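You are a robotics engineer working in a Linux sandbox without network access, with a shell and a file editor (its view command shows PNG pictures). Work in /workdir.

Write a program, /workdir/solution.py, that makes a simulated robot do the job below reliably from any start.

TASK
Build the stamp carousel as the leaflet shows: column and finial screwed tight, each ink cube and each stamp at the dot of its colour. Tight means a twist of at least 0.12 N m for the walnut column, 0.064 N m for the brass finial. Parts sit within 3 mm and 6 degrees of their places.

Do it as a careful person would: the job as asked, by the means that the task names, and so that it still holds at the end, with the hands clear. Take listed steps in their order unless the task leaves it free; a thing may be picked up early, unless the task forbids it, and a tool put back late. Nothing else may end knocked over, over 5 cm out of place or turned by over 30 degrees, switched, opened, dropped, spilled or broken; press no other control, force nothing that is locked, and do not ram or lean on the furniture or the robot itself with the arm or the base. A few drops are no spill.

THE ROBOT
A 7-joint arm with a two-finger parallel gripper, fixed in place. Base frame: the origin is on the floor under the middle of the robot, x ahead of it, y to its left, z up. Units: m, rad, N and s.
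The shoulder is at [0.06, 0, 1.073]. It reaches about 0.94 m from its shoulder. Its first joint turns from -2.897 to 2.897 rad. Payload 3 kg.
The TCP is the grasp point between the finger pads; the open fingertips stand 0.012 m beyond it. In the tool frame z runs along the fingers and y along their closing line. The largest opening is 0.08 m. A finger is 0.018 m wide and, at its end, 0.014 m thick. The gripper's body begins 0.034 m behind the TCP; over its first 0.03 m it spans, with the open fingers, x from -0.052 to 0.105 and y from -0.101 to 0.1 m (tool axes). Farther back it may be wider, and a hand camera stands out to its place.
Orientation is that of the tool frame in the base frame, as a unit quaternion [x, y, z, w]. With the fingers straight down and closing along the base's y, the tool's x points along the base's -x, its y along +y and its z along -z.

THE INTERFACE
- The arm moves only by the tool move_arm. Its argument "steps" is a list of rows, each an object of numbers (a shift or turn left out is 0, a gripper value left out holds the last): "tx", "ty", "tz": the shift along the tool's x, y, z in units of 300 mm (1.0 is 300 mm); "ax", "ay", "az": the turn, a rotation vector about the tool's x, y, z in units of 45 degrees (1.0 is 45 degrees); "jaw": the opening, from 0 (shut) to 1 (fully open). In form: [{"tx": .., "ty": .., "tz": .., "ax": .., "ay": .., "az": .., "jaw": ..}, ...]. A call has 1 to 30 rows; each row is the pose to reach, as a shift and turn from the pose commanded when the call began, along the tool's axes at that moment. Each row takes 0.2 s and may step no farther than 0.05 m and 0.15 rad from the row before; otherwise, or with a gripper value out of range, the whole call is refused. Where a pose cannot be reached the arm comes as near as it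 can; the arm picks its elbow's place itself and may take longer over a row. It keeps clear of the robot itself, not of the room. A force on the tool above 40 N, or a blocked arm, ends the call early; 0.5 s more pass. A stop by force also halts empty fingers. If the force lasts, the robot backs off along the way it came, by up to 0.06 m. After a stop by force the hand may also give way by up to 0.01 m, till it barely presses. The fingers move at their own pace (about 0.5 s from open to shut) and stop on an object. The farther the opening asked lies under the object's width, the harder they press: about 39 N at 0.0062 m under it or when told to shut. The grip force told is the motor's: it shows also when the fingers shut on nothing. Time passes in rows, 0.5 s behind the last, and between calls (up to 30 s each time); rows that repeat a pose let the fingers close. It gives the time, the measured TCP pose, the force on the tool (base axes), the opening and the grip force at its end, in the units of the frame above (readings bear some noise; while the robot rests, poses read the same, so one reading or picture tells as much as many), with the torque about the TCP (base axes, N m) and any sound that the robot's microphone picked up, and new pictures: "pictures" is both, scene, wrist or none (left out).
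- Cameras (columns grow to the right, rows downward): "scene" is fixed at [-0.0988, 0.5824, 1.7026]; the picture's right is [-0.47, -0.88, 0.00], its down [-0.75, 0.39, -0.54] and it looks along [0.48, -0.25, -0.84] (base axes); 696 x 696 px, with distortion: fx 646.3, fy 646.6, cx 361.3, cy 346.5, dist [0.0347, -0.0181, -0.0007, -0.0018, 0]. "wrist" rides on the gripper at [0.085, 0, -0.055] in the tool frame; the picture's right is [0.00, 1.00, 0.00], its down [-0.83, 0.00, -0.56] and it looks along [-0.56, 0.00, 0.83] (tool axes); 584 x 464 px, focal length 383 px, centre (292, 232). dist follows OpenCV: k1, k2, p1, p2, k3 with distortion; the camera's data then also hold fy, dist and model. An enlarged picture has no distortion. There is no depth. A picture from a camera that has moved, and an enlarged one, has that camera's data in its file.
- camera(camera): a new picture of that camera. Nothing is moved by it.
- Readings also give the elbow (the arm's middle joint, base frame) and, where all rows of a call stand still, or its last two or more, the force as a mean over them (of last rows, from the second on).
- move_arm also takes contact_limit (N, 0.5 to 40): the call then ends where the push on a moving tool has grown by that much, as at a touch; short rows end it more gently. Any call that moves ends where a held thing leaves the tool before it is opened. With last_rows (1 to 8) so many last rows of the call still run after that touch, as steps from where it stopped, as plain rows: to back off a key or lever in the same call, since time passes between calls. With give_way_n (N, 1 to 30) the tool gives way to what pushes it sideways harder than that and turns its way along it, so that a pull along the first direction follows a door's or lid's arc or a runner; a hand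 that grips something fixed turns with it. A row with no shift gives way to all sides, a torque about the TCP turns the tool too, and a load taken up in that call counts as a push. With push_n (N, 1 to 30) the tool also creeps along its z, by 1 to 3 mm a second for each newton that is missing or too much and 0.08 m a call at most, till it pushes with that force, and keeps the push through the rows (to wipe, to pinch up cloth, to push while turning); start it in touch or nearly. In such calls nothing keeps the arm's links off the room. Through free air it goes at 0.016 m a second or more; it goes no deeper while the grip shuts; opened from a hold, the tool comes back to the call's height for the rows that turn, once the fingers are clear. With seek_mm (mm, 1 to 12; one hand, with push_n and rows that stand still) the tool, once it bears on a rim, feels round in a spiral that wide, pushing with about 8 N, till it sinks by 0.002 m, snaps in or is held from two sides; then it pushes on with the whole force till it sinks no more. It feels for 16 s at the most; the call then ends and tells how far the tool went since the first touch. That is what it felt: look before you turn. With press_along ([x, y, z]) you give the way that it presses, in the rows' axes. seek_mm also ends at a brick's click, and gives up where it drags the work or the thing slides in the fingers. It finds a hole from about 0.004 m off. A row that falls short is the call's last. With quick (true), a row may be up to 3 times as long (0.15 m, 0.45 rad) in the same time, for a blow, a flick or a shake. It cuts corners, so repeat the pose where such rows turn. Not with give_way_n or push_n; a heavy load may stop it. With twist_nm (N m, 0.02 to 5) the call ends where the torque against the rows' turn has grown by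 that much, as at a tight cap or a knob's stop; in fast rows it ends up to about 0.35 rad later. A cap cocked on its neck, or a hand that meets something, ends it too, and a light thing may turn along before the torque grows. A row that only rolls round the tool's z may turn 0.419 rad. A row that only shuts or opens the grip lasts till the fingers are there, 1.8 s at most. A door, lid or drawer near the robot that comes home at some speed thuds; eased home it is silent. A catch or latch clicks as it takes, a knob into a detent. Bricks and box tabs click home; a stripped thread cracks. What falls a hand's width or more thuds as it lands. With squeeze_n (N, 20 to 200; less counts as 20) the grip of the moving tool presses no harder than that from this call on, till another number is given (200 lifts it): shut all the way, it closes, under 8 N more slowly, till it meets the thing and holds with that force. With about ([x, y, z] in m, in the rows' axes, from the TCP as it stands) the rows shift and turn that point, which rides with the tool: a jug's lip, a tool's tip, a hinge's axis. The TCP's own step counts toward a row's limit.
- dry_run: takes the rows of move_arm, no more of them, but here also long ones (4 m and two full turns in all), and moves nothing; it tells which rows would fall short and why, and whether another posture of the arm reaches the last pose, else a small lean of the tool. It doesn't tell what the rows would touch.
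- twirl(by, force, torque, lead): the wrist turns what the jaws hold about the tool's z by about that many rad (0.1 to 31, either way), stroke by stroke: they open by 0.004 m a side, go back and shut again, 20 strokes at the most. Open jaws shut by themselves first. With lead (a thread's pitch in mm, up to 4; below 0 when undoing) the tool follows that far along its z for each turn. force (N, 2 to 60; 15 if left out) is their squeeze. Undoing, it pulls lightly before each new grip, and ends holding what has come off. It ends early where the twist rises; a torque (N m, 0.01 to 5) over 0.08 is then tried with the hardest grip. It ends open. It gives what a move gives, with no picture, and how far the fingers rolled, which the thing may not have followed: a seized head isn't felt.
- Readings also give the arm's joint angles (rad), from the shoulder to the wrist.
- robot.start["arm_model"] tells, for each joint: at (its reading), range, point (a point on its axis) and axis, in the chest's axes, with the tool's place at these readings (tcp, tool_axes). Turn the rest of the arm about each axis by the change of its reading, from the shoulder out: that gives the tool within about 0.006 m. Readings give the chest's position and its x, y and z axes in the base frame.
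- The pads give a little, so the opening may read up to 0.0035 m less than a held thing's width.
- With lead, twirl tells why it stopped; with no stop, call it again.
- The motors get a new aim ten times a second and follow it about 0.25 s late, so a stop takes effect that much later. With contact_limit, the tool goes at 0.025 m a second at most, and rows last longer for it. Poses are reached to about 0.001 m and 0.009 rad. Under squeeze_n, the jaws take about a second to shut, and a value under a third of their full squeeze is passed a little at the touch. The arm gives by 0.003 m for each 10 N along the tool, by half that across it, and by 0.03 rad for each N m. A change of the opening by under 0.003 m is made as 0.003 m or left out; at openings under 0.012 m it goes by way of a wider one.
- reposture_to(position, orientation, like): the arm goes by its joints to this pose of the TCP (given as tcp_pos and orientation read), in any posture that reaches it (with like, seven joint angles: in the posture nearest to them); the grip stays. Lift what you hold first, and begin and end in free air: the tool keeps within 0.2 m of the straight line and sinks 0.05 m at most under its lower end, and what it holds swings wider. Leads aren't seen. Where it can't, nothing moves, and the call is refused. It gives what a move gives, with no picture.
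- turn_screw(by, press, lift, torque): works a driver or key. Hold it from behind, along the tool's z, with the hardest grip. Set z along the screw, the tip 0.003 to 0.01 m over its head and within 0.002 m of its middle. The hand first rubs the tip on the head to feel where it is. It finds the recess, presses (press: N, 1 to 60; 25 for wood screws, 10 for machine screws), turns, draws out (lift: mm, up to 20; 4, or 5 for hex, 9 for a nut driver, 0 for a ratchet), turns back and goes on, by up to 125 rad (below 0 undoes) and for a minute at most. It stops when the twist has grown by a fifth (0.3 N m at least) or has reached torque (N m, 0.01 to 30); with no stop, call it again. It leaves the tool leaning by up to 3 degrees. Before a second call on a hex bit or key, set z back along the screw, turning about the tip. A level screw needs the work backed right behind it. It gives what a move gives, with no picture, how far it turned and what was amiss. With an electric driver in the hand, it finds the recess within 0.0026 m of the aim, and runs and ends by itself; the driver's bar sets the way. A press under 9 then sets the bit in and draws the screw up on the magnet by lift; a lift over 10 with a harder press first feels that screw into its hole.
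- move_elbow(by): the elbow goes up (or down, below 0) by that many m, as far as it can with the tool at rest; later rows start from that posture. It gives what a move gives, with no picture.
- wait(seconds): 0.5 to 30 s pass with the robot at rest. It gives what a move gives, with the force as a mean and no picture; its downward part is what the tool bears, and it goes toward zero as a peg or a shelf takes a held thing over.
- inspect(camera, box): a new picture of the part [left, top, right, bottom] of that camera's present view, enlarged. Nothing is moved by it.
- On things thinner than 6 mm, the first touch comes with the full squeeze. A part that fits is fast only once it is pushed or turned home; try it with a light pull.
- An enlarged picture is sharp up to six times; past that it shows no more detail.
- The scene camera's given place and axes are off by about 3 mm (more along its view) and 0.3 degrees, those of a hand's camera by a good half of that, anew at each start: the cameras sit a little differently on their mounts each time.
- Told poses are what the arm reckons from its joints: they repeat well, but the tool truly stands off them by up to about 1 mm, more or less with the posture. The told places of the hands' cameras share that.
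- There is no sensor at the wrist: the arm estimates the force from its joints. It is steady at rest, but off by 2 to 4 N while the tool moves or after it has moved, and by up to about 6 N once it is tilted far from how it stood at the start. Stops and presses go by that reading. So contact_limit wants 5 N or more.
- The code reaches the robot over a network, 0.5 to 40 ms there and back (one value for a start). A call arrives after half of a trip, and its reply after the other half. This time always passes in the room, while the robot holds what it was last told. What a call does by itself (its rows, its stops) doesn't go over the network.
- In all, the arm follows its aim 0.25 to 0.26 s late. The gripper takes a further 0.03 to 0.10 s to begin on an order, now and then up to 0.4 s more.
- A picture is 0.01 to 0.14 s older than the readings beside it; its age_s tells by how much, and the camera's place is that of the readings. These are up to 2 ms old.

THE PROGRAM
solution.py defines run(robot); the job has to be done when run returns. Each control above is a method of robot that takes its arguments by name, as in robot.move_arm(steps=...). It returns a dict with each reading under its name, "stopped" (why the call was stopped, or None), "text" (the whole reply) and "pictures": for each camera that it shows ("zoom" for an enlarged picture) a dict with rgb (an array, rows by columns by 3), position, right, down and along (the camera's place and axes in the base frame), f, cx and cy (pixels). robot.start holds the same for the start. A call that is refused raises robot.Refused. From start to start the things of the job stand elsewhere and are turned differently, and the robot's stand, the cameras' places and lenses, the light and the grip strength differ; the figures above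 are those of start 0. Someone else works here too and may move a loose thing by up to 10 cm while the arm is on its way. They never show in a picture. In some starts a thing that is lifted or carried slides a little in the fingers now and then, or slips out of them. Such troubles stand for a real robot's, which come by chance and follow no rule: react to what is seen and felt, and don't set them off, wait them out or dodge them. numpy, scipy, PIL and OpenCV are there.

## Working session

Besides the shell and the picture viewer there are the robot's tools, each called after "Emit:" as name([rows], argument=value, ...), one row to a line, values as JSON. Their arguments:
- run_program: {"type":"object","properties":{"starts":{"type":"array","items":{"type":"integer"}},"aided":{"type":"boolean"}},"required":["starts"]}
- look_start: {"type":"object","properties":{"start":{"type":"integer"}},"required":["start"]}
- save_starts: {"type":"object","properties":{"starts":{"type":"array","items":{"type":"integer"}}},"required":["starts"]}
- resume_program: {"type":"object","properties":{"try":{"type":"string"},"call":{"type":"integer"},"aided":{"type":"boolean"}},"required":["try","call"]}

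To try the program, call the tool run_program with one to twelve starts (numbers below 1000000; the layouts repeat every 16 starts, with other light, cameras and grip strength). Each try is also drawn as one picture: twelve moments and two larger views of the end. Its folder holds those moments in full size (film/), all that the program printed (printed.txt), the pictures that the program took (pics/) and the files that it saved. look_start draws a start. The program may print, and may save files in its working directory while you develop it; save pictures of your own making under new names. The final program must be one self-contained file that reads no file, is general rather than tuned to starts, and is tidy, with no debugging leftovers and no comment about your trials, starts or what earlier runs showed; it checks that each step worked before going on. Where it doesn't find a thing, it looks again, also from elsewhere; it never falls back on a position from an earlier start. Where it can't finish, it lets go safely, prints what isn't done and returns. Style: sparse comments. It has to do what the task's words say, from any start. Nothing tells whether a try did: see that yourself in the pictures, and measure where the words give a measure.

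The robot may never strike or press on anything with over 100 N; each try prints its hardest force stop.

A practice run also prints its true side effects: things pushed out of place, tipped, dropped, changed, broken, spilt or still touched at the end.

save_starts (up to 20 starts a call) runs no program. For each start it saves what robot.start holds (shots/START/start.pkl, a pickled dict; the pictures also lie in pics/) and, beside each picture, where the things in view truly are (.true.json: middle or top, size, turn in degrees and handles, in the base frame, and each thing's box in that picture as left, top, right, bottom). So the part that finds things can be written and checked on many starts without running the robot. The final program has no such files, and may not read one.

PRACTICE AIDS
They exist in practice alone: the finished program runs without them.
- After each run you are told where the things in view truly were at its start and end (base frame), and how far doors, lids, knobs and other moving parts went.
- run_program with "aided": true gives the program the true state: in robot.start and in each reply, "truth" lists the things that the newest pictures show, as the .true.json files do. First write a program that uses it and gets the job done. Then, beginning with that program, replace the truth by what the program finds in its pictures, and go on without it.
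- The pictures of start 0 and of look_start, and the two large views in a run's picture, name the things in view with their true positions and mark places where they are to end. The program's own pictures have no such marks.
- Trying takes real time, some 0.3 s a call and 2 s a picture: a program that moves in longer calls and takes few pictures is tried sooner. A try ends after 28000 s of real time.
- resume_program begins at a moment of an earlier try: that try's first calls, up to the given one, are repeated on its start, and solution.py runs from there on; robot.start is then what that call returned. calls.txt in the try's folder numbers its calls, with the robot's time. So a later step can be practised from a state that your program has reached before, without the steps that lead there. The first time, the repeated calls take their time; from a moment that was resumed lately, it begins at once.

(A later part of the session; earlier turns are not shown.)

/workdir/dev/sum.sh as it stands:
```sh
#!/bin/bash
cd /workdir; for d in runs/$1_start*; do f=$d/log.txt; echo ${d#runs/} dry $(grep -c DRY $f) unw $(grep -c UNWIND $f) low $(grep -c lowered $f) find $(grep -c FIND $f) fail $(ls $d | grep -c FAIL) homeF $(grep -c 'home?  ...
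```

Emit:
run_program(starts=[5004,13012,14013,15014,16015,17000,18001,19003], aided=false)

```text
start 5004: the program ran to its end; ended at 1382 s after 810 calls; force stops 0; side effects: none; picture: runs/023_start5004/film.png
truly, at the start (base frame, m): carousel foot middle [0.24, 0.581, 0.764], turned 0.0 degrees; red ink cube middle [0.105, 0.586, 0.759], turned 8.0 degrees; green ink cube middle [0.112, 0.427, 0.757], turned -35.0 degrees; blue ink cube middle [0.105, 0.656, 0.759], turned 8.0 degrees; black ink cube middle [0.088, 0.518, 0.759], turned -73.0 degrees; notched wheel middle [-0.109, 0.601, 0.759], turned -37.0 degrees; pink flower stamp middle [0.523, 0.69, 0.781], turned -105.0 degrees; orange flower stamp middle [0.455, 0.491, 0.781], turned 0.0 degrees; yellow flower stamp middle [0.527, 0.59, 0.781], turned -143.0 degrees; green flower stamp middle [0.543, 0.52, 0.781], turned -75.0 degrees; blue flower stamp middle [0.455, 0.651, 0.781], turned 0.0 degrees; purple flower stamp middle [0.46, 0.571, 0.781], turned 0.0 degrees; walnut column middle [0.375, 0.641, 0.811], turned 0.0 degrees; brass finial middle [0.381, 0.504, 0.759], turned -72.0 degrees
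truly, at the end (base frame, m): carousel foot middle [0.24, 0.581, 0.764], turned 0.0 degrees; red ink cube middle [0.195, 0.538, 0.771], turned -90.0 degrees; green ink cube middle [0.283, 0.537, 0.771], turned 0.0 degrees; blue ink cube middle [0.284, 0.625, 0.771], turned -90.0 degrees; black ink cube middle [0.197, 0.625, 0.771], turned -90.0 degrees; notched wheel middle [0.24, 0.582, 0.872], turned -2.0 degrees; pink flower stamp middle [0.239, 0.524, 0.853], turned -131.0 degrees; orange flower stamp middle [0.291, 0.551, 0.853], turned 59.0 degrees; yellow flower stamp middle [0.292, 0.611, 0.853], turned -23.0 degrees; green flower stamp middle [0.242, 0.642, 0.853], turned 105.0 degrees; blue flower stamp middle [0.188, 0.614, 0.853], turned -114.0 degrees; purple flower stamp middle [0.188, 0.554, 0.853], turned -77.0 degrees; walnut column middle [0.24, 0.581, 0.829], turned 51.0 degrees; brass finial middle [0.24, 0.581, 0.893], turned 70.0 degrees; teal craft board middle [0.24, 0.571, 0.751], turned 0.0 degrees
Mishap: the black cube is not in its place
The carousel is built.

start 13012: the program ran to its end; ended at 1692 s after 1021 calls; force stops 0; side effects: none; picture: runs/023_start13012/film.png
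truly, at the start (base frame, m): carousel foot middle [0.24, 0.511, 0.764], turned 0.0 degrees; red ink cube middle [0.105, 0.516, 0.759], turned 8.0 degrees; green ink cube middle [0.047, 0.396, 0.759], turned 95.0 degrees; blue ink cube middle [0.105, 0.586, 0.759], turned 8.0 degrees; black ink cube middle [0.115, 0.383, 0.759], turned -141.0 degrees; notched wheel middle [-0.11, 0.586, 0.759], turned -136.0 degrees; pink flower stamp middle [0.55, 0.576, 0.781], turned 0.0 degrees; orange flower stamp middle [0.461, 0.414, 0.781], turned -45.0 degrees; yellow flower stamp middle [0.573, 0.457, 0.781], turned -33.0 degrees; green flower stamp middle [0.542, 0.311, 0.753], turned 152.0 degrees; blue flower stamp middle [0.437, 0.605, 0.781], turned 42.0 degrees; purple flower stamp middle [0.443, 0.497, 0.781], turned 125.0 degrees; walnut column middle [0.375, 0.571, 0.811], turned 0.0 degrees; brass finial middle [0.39, 0.385, 0.759], turned -83.0 degrees; teal craft board middle [0.24, 0.501, 0.751], turned 0.0 degrees
truly, at the end (base frame, m): carousel foot middle [0.241, 0.51, 0.764], turned 0.0 degrees; red ink cube middle [0.197, 0.466, 0.771], turned -90.0 degrees; green ink cube middle [0.285, 0.466, 0.771], turned 0.0 degrees; blue ink cube middle [0.285, 0.553, 0.771], turned -90.0 degrees; black ink cube middle [0.197, 0.554, 0.771], turned 180.0 degrees; notched wheel middle [0.241, 0.51, 0.872], turned -41.0 degrees; pink flower stamp middle [0.202, 0.464, 0.853], turned -95.0 degrees; orange flower stamp middle [0.26, 0.451, 0.853], turned -17.0 degrees; yellow flower stamp middle [0.299, 0.499, 0.853], turned 50.0 degrees; green flower stamp middle [0.28, 0.555, 0.853], turned -109.0 degrees; blue flower stamp middle [0.22, 0.565, 0.853], turned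 -154.0 degrees; purple flower stamp middle [0.182, 0.52, 0.853], turned 30.0 degrees; walnut column middle [0.241, 0.51, 0.829], turned 49.0 degrees; brass finial middle [0.241, 0.51, 0.893], turned -7.0 degrees; teal craft board middle [0.241, 0.501, 0.751], turned 0.0 degrees
Mishap: the orange stamp slipped out of the fingers
Mishap: the orange stamp slipped out of the fingers
Mishap: the green stamp slipped out of the fingers
The carousel is built.

start 14013: the program ran to its end; ended at 1481 s after 879 calls; force stops 0; side effects: none; picture: runs/023_start14013/film.png
truly, at the start (base frame, m): carousel foot middle [0.17, 0.581, 0.764], turned 0.0 degrees; red ink cube middle [0.035, 0.586, 0.759], turned 8.0 degrees; green ink cube middle [-0.08, 0.47, 0.759], turned -72.0 degrees; blue ink cube middle [0.035, 0.656, 0.759], turned 8.0 degrees; black ink cube middle [0.05, 0.47, 0.759], turned -22.0 degrees; notched wheel middle [-0.154, 0.581, 0.759], turned -133.0 degrees; pink flower stamp middle [0.48, 0.646, 0.781], turned 0.0 degrees; orange flower stamp middle [0.415, 0.449, 0.781], turned 26.0 degrees; yellow flower stamp middle [0.525, 0.508, 0.781], turned -44.0 degrees; green flower stamp middle [0.614, 0.454, 0.754], turned 99.0 degrees; blue flower stamp middle [0.385, 0.651, 0.781], turned 0.0 degrees; purple flower stamp middle [0.409, 0.595, 0.781], turned -161.0 degrees; walnut column middle [0.305, 0.641, 0.811], turned 0.0 degrees; brass finial middle [0.272, 0.449, 0.759], turned 14.0 degrees; teal craft board middle [0.17, 0.571, 0.751], turned 0.0 degrees
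truly, at the end (base frame, m): carousel foot middle [0.17, 0.58, 0.764], turned 0.0 degrees; red ink cube middle [0.126, 0.535, 0.771], turned 0.0 degrees; green ink cube middle [0.214, 0.536, 0.771], turned -90.0 degrees; blue ink cube middle [0.213, 0.624, 0.771], turned -90.0 degrees; black ink cube middle [0.126, 0.623, 0.771], turned -90.0 degrees; notched wheel middle [0.17, 0.581, 0.872], turned -25.0 degrees; pink flower stamp middle [0.144, 0.528, 0.853], turned -12.0 degrees; orange flower stamp middle [0.205, 0.533, 0.853], turned 55.0 degrees; yellow flower stamp middle [0.231, 0.588, 0.853], turned 53.0 degrees; green flower stamp middle [0.195, 0.634, 0.853], turned -59.0 degrees; blue flower stamp middle [0.135, 0.631, 0.853], turned 158.0 degrees; purple flower stamp middle [0.11, 0.576, 0.853], turned 100.0 degrees; walnut column middle [0.17, 0.58, 0.829], turned 59.0 degrees; brass finial middle [0.17, 0.58, 0.893], turned 73.0 degrees; teal craft board middle [0.17, 0.571, 0.751], turned 0.0 degrees
Mishap: the wheel slipped out of the fingers
Mishap: the wheel slipped out of the fingers
The carousel is built.

start 15014: the program ran to its end; ended at 1462 s after 851 calls; force stops 0; side effects: none; picture: runs/023_start15014/film.png
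truly, at the start (base frame, m): carousel foot middle [0.276, 0.617, 0.764], turned 0.0 degrees; red ink cube middle [0.141, 0.622, 0.759], turned 8.0 degrees; green ink cube middle [0.017, 0.519, 0.759], turned -109.0 degrees; blue ink cube middle [0.137, 0.725, 0.759], turned -130.0 degrees; black ink cube middle [0.161, 0.482, 0.759], turned 27.0 degrees; notched wheel middle [-0.023, 0.653, 0.759], turned 52.0 degrees; pink flower stamp middle [0.576, 0.721, 0.781], turned 135.0 degrees; orange flower stamp middle [0.487, 0.482, 0.781], turned 147.0 degrees; yellow flower stamp middle [0.591, 0.602, 0.781], turned 0.0 degrees; green flower stamp middle [0.571, 0.493, 0.781], turned 65.0 degrees; blue flower stamp middle [0.507, 0.733, 0.781], turned -61.0 degrees; purple flower stamp middle [0.484, 0.556, 0.781], turned 23.0 degrees; walnut column middle [0.411, 0.677, 0.811], turned 0.0 degrees; brass finial middle [0.411, 0.557, 0.759], turned 0.0 degrees; teal craft board middle [0.276, 0.607, 0.751], turned 0.0 degrees
truly, at the end (base frame, m): carousel foot middle [0.276, 0.616, 0.764], turned 0.0 degrees; red ink cube middle [0.232, 0.573, 0.771], turned 0.0 degrees; green ink cube middle [0.319, 0.572, 0.771], turned -180.0 degrees; blue ink cube middle [0.32, 0.66, 0.771], turned 90.0 degrees; black ink cube middle [0.232, 0.661, 0.771], turned 0.0 degrees; notched wheel middle [0.276, 0.617, 0.872], turned -7.0 degrees; pink flower stamp middle [0.27, 0.559, 0.853], turned 67.0 degrees; orange flower stamp middle [0.323, 0.582, 0.853], turned -155.0 degrees; yellow flower stamp middle [0.329, 0.641, 0.853], turned 110.0 degrees; green flower stamp middle [0.283, 0.675, 0.853], turned -126.0 degrees; blue flower stamp middle [0.228, 0.652, 0.853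], turned -165.0 degrees; purple flower stamp middle [0.221, 0.594, 0.853], turned -46.0 degrees; walnut column middle [0.276, 0.616, 0.829], turned 49.0 degrees; brass finial middle [0.276, 0.616, 0.893], turned 7.0 degrees; teal craft board middle [0.276, 0.607, 0.751], turned 0.0 degrees
The carousel is built.

start 16015: the program ran to its end; ended at 1312 s after 748 calls; force stops 0; side effects: none; picture: runs/023_start16015/film.png
truly, at the start (base frame, m): carousel foot middle [0.546, -0.064, 0.764], turned -90.0 degrees; red ink cube middle [0.482, 0.102, 0.759], turned 142.0 degrees; green ink cube middle [0.441, 0.146, 0.759], turned -96.0 degrees; blue ink cube middle [0.621, 0.071, 0.759], turned -82.0 degrees; black ink cube middle [0.408, 0.08, 0.759], turned 102.0 degrees; notched wheel middle [0.568, 0.257, 0.759], turned 91.0 degrees; pink flower stamp middle [0.62, -0.402, 0.781], turned -26.0 degrees; orange flower stamp middle [0.456, -0.279, 0.781], turned -90.0 degrees; yellow flower stamp middle [0.505, -0.347, 0.781], turned 143.0 degrees; green flower stamp middle [0.451, -0.369, 0.781], turned -90.0 degrees; blue flower stamp middle [0.661, -0.296, 0.781], turned -166.0 degrees; purple flower stamp middle [0.536, -0.284, 0.781], turned -90.0 degrees; walnut column middle [0.606, -0.199, 0.811], turned -90.0 degrees; brass finial middle [0.503, -0.234, 0.759], turned 5.0 degrees; teal craft board middle [0.536, -0.064, 0.751], turned -90.0 degrees
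truly, at the end (base frame, m): carousel foot middle [0.546, -0.064, 0.764], turned -90.0 degrees; red ink cube middle [0.502, -0.02, 0.771], turned 90.0 degrees; green ink cube middle [0.502, -0.108, 0.771], turned 180.0 degrees; blue ink cube middle [0.59, -0.108, 0.771], turned -180.0 degrees; black ink cube middle [0.589, -0.021, 0.771], turned 90.0 degrees; notched wheel middle [0.546, -0.064, 0.872], turned -104.0 degrees; pink flower stamp middle [0.487, -0.048, 0.853], turned -27.0 degrees; orange flower stamp middle [0.505, -0.107, 0.853], turned -61.0 degrees; yellow flower stamp middle [0.562, -0.123, 0.853], turned -103.0 degrees; green flower stamp middle [0.604, -0.078, 0.853], turned 80.0 degrees; blue flower stamp middle [0.589, -0.022, 0.853], turned 88.0 degrees; purple flower stamp middle [0.53, -0.005, 0.853], turned -179.0 degrees; walnut column middle [0.546, -0.064, 0.829], turned -44.0 degrees; brass finial middle [0.546, -0.064, 0.893], turned 7.0 degrees; teal craft board middle [0.536, -0.064, 0.751], turned -90.0 degrees
Mishap: the pink stamp slipped out of the fingers
The carousel is built.

start 17000: the program ran to its end; ended at 1289 s after 747 calls; force stops 0; side effects: none; picture: runs/023_start17000/film.png
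truly, at the start (base frame, m): carousel foot middle [0.24, 0.581, 0.764], turned 0.0 degrees; red ink cube middle [0.105, 0.586, 0.759], turned 8.0 degrees; green ink cube middle [0.039, 0.42, 0.755], turned 59.0 degrees; blue ink cube middle [0.105, 0.656, 0.759], turned 8.0 degrees; black ink cube middle [0.105, 0.511, 0.759], turned -6.0 degrees; notched wheel middle [-0.112, 0.606, 0.759], turned 60.0 degrees; pink flower stamp middle [0.55, 0.646, 0.781], turned 0.0 degrees; orange flower stamp middle [0.455, 0.491, 0.781], turned 0.0 degrees; yellow flower stamp middle [0.518, 0.59, 0.781], turned -107.0 degrees; green flower stamp middle [0.527, 0.45, 0.781], turned -33.0 degrees; blue flower stamp middle [0.487, 0.678, 0.781], turned -30.0 degrees; purple flower stamp middle [0.448, 0.595, 0.781], turned -143.0 degrees; walnut column middle [0.375, 0.641, 0.811], turned 0.0 degrees; brass finial middle [0.397, 0.537, 0.759], turned -62.0 degrees
truly, at the end (base frame, m): carousel foot middle [0.242, 0.582, 0.764], turned 0.0 degrees; red ink cube middle [0.198, 0.538, 0.771], turned -1.0 degrees; green ink cube middle [0.286, 0.538, 0.771], turned 90.0 degrees; blue ink cube middle [0.286, 0.626, 0.771], turned -90.0 degrees; black ink cube middle [0.198, 0.627, 0.771], turned -1.0 degrees; notched wheel middle [0.242, 0.583, 0.872], turned -12.0 degrees; pink flower stamp middle [0.23, 0.524, 0.853], turned -13.0 degrees; orange flower stamp middle [0.288, 0.543, 0.853], turned 49.0 degrees; yellow flower stamp middle [0.299, 0.602, 0.853], turned 6.0 degrees; green flower stamp middle [0.254, 0.641, 0.853], turned 142.0 degrees; blue flower stamp middle [0.197, 0.623, 0.853], turned -126.0 degrees; purple flower stamp middle [0.186, 0.566, 0.853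], turned 117.0 degrees; walnut column middle [0.242, 0.582, 0.829], turned 51.0 degrees; brass finial middle [0.242, 0.582, 0.893], turned -82.0 degrees; teal craft board middle [0.241, 0.571, 0.751], turned 0.0 degrees
The carousel is built.

start 18001: the program ran to its end; ended at 1437 s after 828 calls; force stops 0; side effects: none; picture: runs/023_start18001/film.png
truly, at the start (base frame, m): carousel foot middle [0.482, 0.342, 0.764], turned -44.0 degrees; red ink cube middle [0.388, 0.44, 0.759], turned -36.0 degrees; green ink cube middle [0.294, 0.311, 0.757], turned -170.0 degrees; blue ink cube middle [0.437, 0.49, 0.759], turned -36.0 degrees; black ink cube middle [0.336, 0.386, 0.759], turned -50.0 degrees; notched wheel middle [0.27, 0.592, 0.759], turned -25.0 degrees; pink flower stamp middle [0.769, 0.195, 0.781], turned -53.0 degrees; orange flower stamp middle [0.507, 0.017, 0.747], turned -100.0 degrees; yellow flower stamp middle [0.729, 0.103, 0.781], turned -165.0 degrees; green flower stamp middle [0.664, 0.018, 0.781], turned -2.0 degrees; blue flower stamp middle [0.684, 0.242, 0.781], turned -44.0 degrees; purple flower stamp middle [0.649, 0.175, 0.781], turned -23.0 degrees; walnut column middle [0.62, 0.291, 0.811], turned -44.0 degrees; brass finial middle [0.399, 0.202, 0.75], turned -88.0 degrees
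truly, at the end (base frame, m): carousel foot middle [0.481, 0.342, 0.764], turned -44.0 degrees; red ink cube middle [0.42, 0.341, 0.771], turned -44.0 degrees; green ink cube middle [0.482, 0.28, 0.771], turned -134.0 degrees; blue ink cube middle [0.544, 0.343, 0.771], turned -134.0 degrees; black ink cube middle [0.48, 0.404, 0.771], turned -134.0 degrees; notched wheel middle [0.482, 0.342, 0.872], turned -53.0 degrees; pink flower stamp middle [0.434, 0.306, 0.853], turned -78.0 degrees; orange flower stamp middle [0.49, 0.283, 0.853], turned 42.0 degrees; yellow flower stamp middle [0.537, 0.318, 0.853], turned -53.0 degrees; green flower stamp middle [0.532, 0.379, 0.853], turned 168.0 degrees; blue flower stamp middle [0.475, 0.401, 0.853], turned -148.0 degrees; purple flower stamp middle [0.427, 0.365, 0.853], turned -107.0 degrees; walnut column middle [0.481, 0.342, 0.829], turned 2.0 degrees; brass finial middle [0.481, 0.342, 0.893], turned -12.0 degrees; teal craft board middle [0.475, 0.335, 0.751], turned -44.0 degrees
The carousel is built.

start 19003: the program ran to its end; ended at 1323 s after 761 calls; force stops 0; side effects: none; picture: runs/023_start19003/film.png
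truly, at the start (base frame, m): carousel foot middle [0.311, 0.581, 0.764], turned 0.0 degrees; red ink cube middle [0.16, 0.53, 0.759], turned -180.0 degrees; green ink cube middle [0.077, 0.496, 0.759], turned 150.0 degrees; blue ink cube middle [0.176, 0.656, 0.759], turned 8.0 degrees; black ink cube middle [0.192, 0.472, 0.759], turned -55.0 degrees; notched wheel middle [-0.021, 0.614, 0.759], turned 174.0 degrees; pink flower stamp middle [0.624, 0.656, 0.781], turned 54.0 degrees; orange flower stamp middle [0.526, 0.491, 0.781], turned 0.0 degrees; yellow flower stamp middle [0.595, 0.559, 0.781], turned 107.0 degrees; green flower stamp middle [0.576, 0.462, 0.781], turned 44.0 degrees; blue flower stamp middle [0.537, 0.664, 0.781], turned 87.0 degrees; purple flower stamp middle [0.509, 0.563, 0.781], turned -176.0 degrees; walnut column middle [0.446, 0.641, 0.811], turned 0.0 degrees; brass finial middle [0.414, 0.488, 0.759], turned -87.0 degrees
truly, at the end (base frame, m): carousel foot middle [0.311, 0.581, 0.764], turned 0.0 degrees; red ink cube middle [0.267, 0.537, 0.771], turned 179.0 degrees; green ink cube middle [0.355, 0.537, 0.771], turned 90.0 degrees; blue ink cube middle [0.355, 0.625, 0.771], turned -90.0 degrees; black ink cube middle [0.268, 0.625, 0.771], turned -91.0 degrees; notched wheel middle [0.311, 0.582, 0.872], turned 3.0 degrees; pink flower stamp middle [0.315, 0.522, 0.853], turned 84.0 degrees; orange flower stamp middle [0.364, 0.556, 0.853], turned 63.0 degrees; yellow flower stamp middle [0.361, 0.616, 0.853], turned -128.0 degrees; green flower stamp middle [0.308, 0.642, 0.853], turned -153.0 degrees; blue flower stamp middle [0.257, 0.608, 0.853], turned 8.0 degrees; purple flower stamp middle [0.259, 0.549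, 0.853], turned 130.0 degrees; walnut column middle [0.311, 0.581, 0.829], turned 46.0 degrees; brass finial middle [0.311, 0.581, 0.893], turned -84.0 degrees; teal craft board middle [0.311, 0.571, 0.751], turned 0.0 degrees
The carousel is built.
```

```bash
cd /workdir && dev/sum.sh 023; W=170 dev/lg 023_start5004 | grep -B8 -A8 TROUBLE | head -60; ls; cat dev/build.sh
```

```text
023_start13012 dry 0 unw 6 low 20 find 0 fail 0 homeF 1 tr 3 1021 1692.4 END cpu 96
023_start14013 dry 0 unw 3 low 22 find 0 fail 1 homeF 0 tr 2 879 1480.9 END cpu 80
023_start15014 dry 0 unw 2 low 17 find 2 fail 3 homeF 0 tr 0 851 1461.8 END cpu 77
023_start16015 dry 0 unw 3 low 13 find 0 fail 0 homeF 1 tr 1 748 1312.5 END cpu 70
023_start17000 dry 0 unw 2 low 15 find 1 fail 1 homeF 0 tr 0 747 1289.0 END cpu 64
023_start18001 dry 0 unw 1 low 16 find 1 fail 4 homeF 0 tr 0 828 1437.4 END cpu 75
023_start19003 dry 0 unw 1 low 15 find 0 fail 0 homeF 0 tr 0 761 1322.8 END cpu 69
023_start5004 dry 0 unw 2 low 18 find 0 fail 1 homeF 4 tr 1 810 1382.0 END cpu 79
 67 84.0 see foot e0.69 c0.97 [239.3 581.1 764.8] t0.1 y-0.8
 70 89.2 move_arm [197.5 626.9 788.8] F [0.3, -1.1, 2.2] op 0.0312 ['stopped in row 5: TOUCH'] q [1.4 0.7 -0.1 1.8 0.1 0.6 -0.3]
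 70 89.2 lowered to 5.3
 72 90.6 load black cube e0.71 d [-2. 0.2 1.1] rot [-0.2 -1.2 0.2] p [-2.1 0.1 22.3] 
 75 95.9 move_arm [197.5 625. 783.4] F [-0.2, 0.8, 1.6] op 0.0312 ['stopped in row 9: TOUCH'] q [1.4 0.7 -0.1 1.8 0.1 0.6 -0.2]
 75 95.9 lowered to -1.2
 86 110.8 see black cube e0.55 c0.71 [197. 624.1 770.3] t0.0 y-1.0
 86 110.8 home? False black cube [-0.5 -2.2 -2.5]
 86 110.8 TROUBLE the black cube is not in its place
 99 124.6 see wheel e0.58 c0.91 [-106.7 601.7 761.4] t0.0 y52.6
 99 124.6 see foot e0.41 c1.00 [241.9 581.5 764.8] t0.1 y-0.6
 99 124.6 see foot e0.41 c1.00 [241.9 581.5 764.8] t0.1 y-0.6
 99 124.6 see yellow stamp e0.56 c0.89 [527.9 587.6 782.6] t0.0 y-5.2
 99 124.6 see orange stamp e0.56 c0.90 [457.2 489.9 781.1] t0.0 y-51.6
 99 124.6 see pink stamp e0.56 c0.74 [525.6 687.8 782.9] t0.0 y3.6
 99 124.6 see purple stamp e0.53 c0.79 [461.9 569.8 781.8] t0.0 y-13.8
 99 124.6 see blue stamp e0.63 c0.89 [457.8 649.8 783.2] t0.0 y4.1
dev
pics
runs
shots
solution.py
start0
#!/bin/bash
cd /workdir; cat dev/src/[a-z]_*.py > dev/core.py
if [ "$1" = final ]; then cp dev/core.py solution.py; else cat dev/core.py dev/tail.py $1 > solution.py; fi
```

```bash
cd /workdir && wc -l dev/src/*.py && cat dev/src/a_geometry.py dev/src/b_arm.py
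```

```text
  254 dev/src/a_geometry.py
  153 dev/src/b_arm.py
  296 dev/src/c_vision.py
  308 dev/src/d_bench.py
  221 dev/src/e_plan.py
  349 dev/src/f_worker.py
  239 dev/src/g_job.py
 1820 total
"""Builds the stamp carousel: ink cubes, column, wheel, finial and stamps, in the leaflet's order."""
import contextlib
import functools
import itertools

import cv2
import numpy as np
from scipy.spatial import ConvexHull
from scipy.spatial.transform import Rotation

MM = 1e-3
X, Y, Z = np.eye(3)
norm = np.linalg.norm


class Trouble(Exception):
    """A step did not work out; it may be tried again."""


# ---------------------------------------------------------------- geometry

def turn(vector):
    angle = norm(vector)
    if angle < 1e-12:
        return np.eye(3)
    x, y, z = np.asarray(vector) / angle
    k = np.array([[0, -z, y], [z, 0, -x], [-y, x, 0]])
    return np.eye(3) + np.sin(angle) * k + (1 - np.cos(angle)) * k @ k


def turn_vector(R):
    return Rotation.from_matrix(R).as_rotvec()


def unit(v):
    return v / (norm(v, axis=-1, keepdims=True) + 1e-12)


def angle_between(a, b):
    return np.arccos(np.clip(unit(a) @ unit(b), -1, 1))


def swing(a, b):
    """The least turn vector that takes direction a to direction b."""
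    return unit(np.cross(a, b)) * angle_between(a, b)


def wrap(angle, period=2 * np.pi):
    return (angle + period / 2) % period - period / 2


def heading(v):
    return np.arctan2(v[1], v[0])


def level(angle):
    return np.array([np.cos(angle), np.sin(angle), 0.0])


def tool_down(yaw):
    """Fingers straight down, with the tool's x (the camera's side) heading along yaw."""
    return turn(Z * yaw) @ np.diag([1.0, -1.0, -1.0])


class Pose:
    def __init__(self, p, R=None):
        self.p = np.array(p, float)
        self.R = np.eye(3) if R is None else R

    def __matmul__(self, other):
        return Pose(self.place(other.p), self.R @ other.R)

    def __add__(self, shift):
        return Pose(self.p + shift, self.R)

    def inverse(self):
        return Pose(-self.p @ self.R, self.R.T)

    def place(self, points):
        return self.p + points @ self.R.T

    def local(self, points):
        return (points - self.p) @ self.R

    def turned(self, vector, about):
        R = turn(vector)
        return Pose(about + R @ (self.p - about), R @ self.R)

    def is_near(self, other, distance, angle):
        return norm(self.p - other.p) < distance and norm(turn_vector(other.R @ self.R.T)) < angle

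    @property
    def axis(self):
        return self.R[:, 2]

    @property
    def yaw(self):
        return heading(self.R[:, 0])

    @property
    def tilt(self):
        return angle_between(self.axis, Z)


# ---------------------------------------------------------------- shapes of the kit (in mm)

def ring(r, z, centre=(0, 0), n=36):
    a = np.arange(n) * 2 * np.pi / n
    return np.c_[centre[0] + r * np.cos(a), centre[1] + r * np.sin(a), np.full(n, z)]


def square(half, z, centre=(0, 0)):
    return np.array([(centre[0] + half * x, centre[1] + half * y, z) for x, y in ((1, 1), (-1, 1), (-1, -1), (1, -1))])


def lathe(*profile):
    return np.vstack([ring(r, z) for r, z in profile])


def block(xs, ys, zs):
    return np.array(list(itertools.product(xs, ys, zs)), float)


def closed(points):
    return np.vstack([points, points[:1]])


def along_line(line, spacing):
    """Evenly spaced points of a polyline, with its direction there."""
    length = np.r_[0, np.cumsum(norm(np.diff(line, axis=0), axis=1))]
    n = max(2, int(round(length[-1] / spacing)))
    at = (np.arange(n) + 0.5) * length[-1] / n
    i = np.clip(np.searchsorted(length, at) - 1, 0, len(line) - 2)
    direction = unit(line[i + 1] - line[i])
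    return line[i] + direction * (at - length[i])[:, None], direction


class Shape:
    """Convex pieces, and the creases and printed edges that show on them."""

    def __init__(self, pieces, creases=(), spacing=2.0):
        self.pieces = [piece * MM for piece in pieces]
        hulls = [ConvexHull(piece) for piece in self.pieces]
        self.planes = [np.unique(np.round(hull.equations, 6), axis=0) for hull in hulls]
        self.corners = np.vstack(self.pieces)
        low, high = self.corners.min(0), self.corners.max(0)
        self.middle = (low + high) / 2
        self.radius = norm(self.corners - self.middle, axis=1).max()
        lines = [along_line(line * MM, spacing * MM) for line in creases]
        self.creases = [np.vstack([line[k] for line in lines] + [np.zeros((0, 3))]) for k in (0, 1)]
        wires = np.vstack([self.corners] + [
            along_line(hull.points[pair], 4 * MM)[0]
            for hull in hulls for face in hull.simplices for pair in (face[:2], face[1:], face[::2])])
        self.skin = wires[np.unique(np.round(wires / (4 * MM)), axis=0, return_index=True)[1]]

    def gap(self, points):
        return np.min([(points @ planes[:, :3].T + planes[:, 3]).max(1) for planes in self.planes], axis=0)

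    def hides(self, points, eye, shrink=0.3 * MM):
        """Which of the points lie behind or inside the shape, as seen from the eye."""
        hidden = np.zeros(len(points), bool)
        for planes in self.planes:
            height = points @ planes[:, :3].T + planes[:, 3] + shrink
            slope = (eye - points) @ planes[:, :3].T
            at = -height / np.where(abs(slope) < 1e-12, 1e-12, slope)
            enters = np.where(slope < 0, at, 0).max(1)
            leaves = np.where(slope < 0, 1, at).min(1)
            hidden |= np.maximum(enters, 0) < np.minimum(leaves, 1)
        return hidden


def rings(*circles):
    return [closed(ring(r, z)) for r, z in circles]


def rounded_box(half, low, high, r):
    points = []
    for up, around in itertools.product(np.radians([0, 45, 90]), np.radians([0, 45, 90])):
        x, y = half - r + r * np.cos(up) * np.array([np.cos(around), np.sin(around)])
        rise = r * (1 - np.sin(up))
        points.append(block((-x, x), (-y, y), (low + rise, high - rise)))
    return np.unique(np.round(np.vstack(points), 6), axis=0)


RECESSES = [(44, 44), (-44, 44), (-44, -44), (44, -44)]
FOOT_TOP, RECESS_FLOOR, CUBE_HEIGHT = 18 * MM, 12.5 * MM, 21 * MM
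COLUMN_SHOULDER, COLUMN_TOP, FINIAL_SEAT = 95 * MM, 125 * MM, 116.3 * MM
WHEEL_DISC, STAMP_RADIUS, KNOB_UNDERSIDE, STAMP_LIFT = 5 * MM, 60 * MM, 45.5 * MM, 14 * MM


def foot_shape():
    slab = rounded_box(75, 0, 12.4, 2.5)
    bars = [(-72, -60.75), (-27.25, 27.25), (60.75, 72)]
    plate = [block(bar, (-72, 72), (12, 18)) for bar in bars] + [block((-72, 72), bar, (12, 18)) for bar in bars]
    creases = [closed(square(71.9, 18))]
    for centre in RECESSES:
        creases += [closed(square(16.75, 18, centre)), closed(ring(10.9, 12.6, centre))]
    return Shape([slab, *plate, lathe((4, 18), (4, 29), (2.9, 30))], creases, 3.0)


def wheel_shape():
    rim = np.radians(np.linspace(4.6, 55.4, 7))
    sector = [(79.6 * np.cos(a), 79.6 * np.sin(a)) for a in rim] + [(10.8, 6.25)]
    sector = np.array([(x, y, z) for x, y in sector for z in (0, 5)])
    notch = np.array([(73, 6.25, 5), (53, 6.25, 5), (53, -6.25, 5), (73, -6.25, 5)])
    pieces, creases = [lathe((53, 0), (53, 5)), lathe((15, 5), (15, 19), (14, 20))], rings((6.4, 20), (15, 5.1))
    for k in range(6):
        R = turn(Z * k * np.pi / 3)
        pieces.append(sector @ R.T)
        creases += [notch @ R.T, closed(ring(8.45, 5.2, (34, 0))) @ R.T]
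    return Shape(pieces, creases, 2.5)


SHAPES = {
    "foot": foot_shape(),
    "wheel": wheel_shape(),
    "cube": Shape([rounded_box(16, 10, 21, 1.2), rounded_box(15.5, 0, 11, 1.0)],
                  [closed(square(15.8, 20.2)), closed(square(16, 10.8))]),
    "stamp": Shape([lathe((16, 1), (16, 12), (5, 17)), lathe((5, 16), (5, 45)),
                    lathe((9, 44), (12, 47), (12, 58.5), (8, 64))], rings((16, 12), (5, 17), (8, 64))),
    "column": Shape([lathe((14, 0), (14, 4), (11, 7)), lathe((11, 6), (11, 89)), lathe((11, 88), (14, 92), (14, 95)),
                     lathe((6, 94), (6, 115), (4.5, 116.5)), lathe((3, 116), (3, 124), (2, 125))],
                    rings((14, 4), (14, 95), (6, 95), (6, 115))),
    "finial": Shape([lathe((9, 0), (13, 4), (13, 16), (8, 21))], rings((9, 0), (13, 4), (13, 16), (8, 21))),
    "peg": Shape([lathe((4, 0), (4, 13))]),
    "leaflet": Shape([np.vstack([block((-230, 230), (0, 150), [0]), block((-230, 230), [120], [280])])]),
}
BOARD_HALF, BOARD_THICKNESS, MAT_HALF_WIDTH = np.array([380, 135]) * MM, 9 * MM, 130 * MM


# ---------------------------------------------------------------- shape of the hand (tool frame, mm)

HAND_BODY = [block((-22, 22), (-103, 103), (-60, -34)), block((-31, 31), (-106, 106), (-118, -55)),
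             block((-53, -28), (-18, 18), (-84, -44)), block((20, 85), (-10, 10), (-102, -68)),
             block((76, 110), (-14, 14), (-85, -49)), block((-46, 46), (-95, 95), (-165, -110))]


@functools.cache
def hand_boxes(opening):
    half = opening / 2 / MM
    parts = (((-9, 9), (0, 14.5), (-6, 12)), ((-10, 10), (3, 21), (-16, -6)), ((-11, 11), (8, 27), (-35, -16)))
    fingers = [block(xs, np.sort(side * (half + np.array(ys))), zs) for side in (-1, 1) for xs, ys, zs in parts]
    return np.array(HAND_BODY + fingers) * MM


def finger_shape(opening):
    half = opening / 2 / MM
    pieces = []
    for side in (-1, 1):
        pad = block((-9.3, 9.3), side * (half + np.array([0.6, 15])), (-6, 12.3))
        arm = np.vstack([block((-10, 10), side * (half + np.array([7, 15])), [-5]),
                         block((-11.5, 11.5), side * (half + np.array([13, 28])), (-35, -24))])
        pieces += [pad, arm]
    return Shape(pieces)


# ---------------------------------------------------------------- the arm

STANDING_ROWS = 3  # let the arm come to rest
HANDY_YAW = 3.9  # of the tool against the arm's bearing, with the wrist in the middle of its range


class Chain:
    """The arm's kinematics. In its plain posture the elbow is on top and the wrist is not folded over."""
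    PLAIN_LOW = np.array([-2.75, -1.6, -1, 0.62, -1.5, -0.3, -3.35])
    PLAIN_HIGH = np.array([2.75, 1.6, 1, 2.95, 1.5, 2.95, 1.8])

    def __init__(self, start):
        model = start["arm_model"]
        chest = Pose(start["chest position"], np.array(start["chest axes"], float).T)
        self.at = np.array(model["at"])
        self.points = chest.place(np.array(model["point"]))
        self.axes = unit(np.array(model["axis"]) @ chest.R.T)
        self.tool = Pose(start["tcp_pos"], Rotation.from_quat(start["orientation"]).as_matrix())
        self.shoulder = self.points[0]
        self.low, self.high = np.array(model["range"]).T + [[0.06], [-0.06]]

    def forward(self, q):
        link, points, axes = Pose(np.zeros(3)), [], []
        for point, axis, change in zip(self.points, self.axes, q - self.at):
            points.append(link.place(point))
            axes.append(link.R @ axis)
            link = link.turned(axes[-1] * change, points[-1])
        return link @ self.tool, np.array(points), np.array(axes)

    def bearing(self, p):
        return heading(p - self.shoulder)

    def forearm(self, q):
        """Centres of balls that cover the forearm and the wrist."""
        _, points, axes = self.forward(q)
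        line = points[3] + np.linspace(0.25, 1, 7)[:, None] * (points[5] - points[3])
        housing = points[6] + axes[6] * (axes[6] @ (points[5] - points[6]))
        return np.vstack([line + 0.06 * axes[5], line - 0.06 * axes[5], housing])

    def reach(self, q, pose, free=slice(None)):
        """Joint angles for a tool pose, got by the least change of the free joints, as the arm itself does it."""
        q = np.array(q)
        for _ in range(30):
            tool, points, axes = self.forward(q)
            error = np.r_[pose.p - tool.p, 0.3 * turn_vector(pose.R @ tool.R.T)]
            if norm(error) < 1e-3:
                return q
            J = np.hstack([np.cross(axes, tool.p - points), 0.3 * axes]).T[:, free]
            step = J.T @ np.linalg.solve(J @ J.T + 1e-4 * np.eye(6), error)
            q[free] += step * min(1, 0.5 / abs(step).max())
            q[3] = max(q[3], self.PLAIN_LOW[3] - 0.08)
        return None

    def solve(self, pose):
        """Joint angles of the plain posture for a tool pose, or None if it is not comfortably within reach."""
        wrist = pose.p - 0.21 * pose.axis
        if not 0.2 < norm(wrist - self.shoulder) < 0.81:
            return None
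        bearing = self.bearing(wrist)
        roll = wrap(bearing + np.pi - lean_and_yaw(pose.R)[1] + 0.8) - 0.8
        q = self.reach([bearing, 0.4, 0, 1.9, 0, 0.8, roll], pose, [0, 1, 3, 4, 5, 6])
        return q if q is not None and np.all((self.PLAIN_LOW < q) & (q < self.PLAIN_HIGH)) else None


def lean_and_yaw(R):
    lean = swing(-Z, R[:, 2])
    return lean, heading(turn(-lean) @ R[:, 0])


def glide(a, b, yaw_hint=0.0, shift=0.04, angle=0.12):
    """Poses from a to b; of the ways round, the one whose change of yaw is nearest to the hint."""
    (lean_a, yaw_a), (lean_b, yaw_b) = lean_and_yaw(a.R), lean_and_yaw(b.R)
    change = yaw_hint + wrap(yaw_b - yaw_a - yaw_hint)
    n = int(max(norm(b.p - a.p) / shift, (abs(change) + norm(lean_b - lean_a)) / angle)) + 1
    return [Pose(a.p + (b.p - a.p) * t, turn(lean_a + (lean_b - lean_a) * t) @ tool_down(yaw_a + change * t))
            for t in np.arange(1, n + 1) / n]


class Arm:
    FULL_OPENING = 0.08

    def __init__(self, robot):
        self.robot = robot
        self.chain = Chain(robot.start)
        self.read(robot.start)

    def read(self, reply):
        self.reply = reply
        self.pose = Pose(reply["tcp_pos"], Rotation.from_quat(reply["orientation"]).as_matrix())
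        self.joints = np.array(reply["joint angles"])
        self.opening = reply["opening"]
        self.grip = reply["gripper_force"]
        return reply["stopped"]

    def rows(self, poses):
        rows, last = [], np.zeros(3)
        for pose in poses:
            step = self.pose.inverse() @ pose
            vector = turn_vector(step.R)
            last = min(vector, vector - 2 * np.pi * unit(vector), key=lambda way: norm(way - last))
            values = np.r_[step.p / 0.3, last / (np.pi / 4)].tolist()
            rows.append(dict(zip(("tx", "ty", "tz", "ax", "ay", "az"), values)))
        return rows

    def would_reach(self, poses):
        some = poses[::-(len(poses) // 30 + 1)][::-1]
        return "would fall short" not in self.robot.dry_run(steps=self.rows(some))

    def follow(self, poses, **options):
        """Runs through the poses; returns why the arm stopped early, if it did."""
        poses = glide(self.pose, poses[0], shift=0.049, angle=0.145)[:-1] + poses
        calls = -(-len(poses) // 22)
        size = -(-len(poses) // calls)
        for first in range(0, len(poses), size):
            some = poses[first:first + size]
            stopped = self.read(self.robot.move_arm(steps=self.rows(some), pictures="none", **options))
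            if stopped:
                return stopped
            if not self.pose.is_near(some[-1], 8 * MM, 0.05):
                return "the arm fell short"
        return None

    def move(self, pose, shift=0.03, **options):
        return self.follow(glide(self.pose, pose, shift=shift) + [pose] * STANDING_ROWS, **options)

    def settle(self, pose):
        for share in (0.8, 0.6, 0.5, 0.5):
            if self.pose.is_near(pose, 0.4 * MM, 0.006):
                break
            stopped = self.move(pose + (self.pose.p - pose.p) * (1 - share))
            if stopped:
                return stopped
        return None

    def creep(self, pose, limit=6, shift=2 * MM):
        """A slow, straight move that ends at a touch."""
        return self.follow(glide(self.pose, pose, shift=shift), contact_limit=limit)

    def set_jaws(self, opening):
        row = {"jaw": float(min(opening / self.FULL_OPENING, 1))}
        self.read(self.robot.move_arm(steps=[row, row], pictures="none"))

    def reposture(self, pose):
        return self.read(self.robot.reposture_to(
            position=pose.p.tolist(), orientation=Rotation.from_matrix(pose.R).as_quat().tolist(),
            like=self.chain.solve(pose).tolist()))

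    def twirl(self, by, lead, torque):
        """Returns how far the fingers rolled, and whether they met that torque."""
        stopped = self.read(self.robot.twirl(by=by, lead=lead, torque=torque))
        return abs(self.reply.get("fingers rolled", 0)), "torque asked for" in (stopped or "")
```

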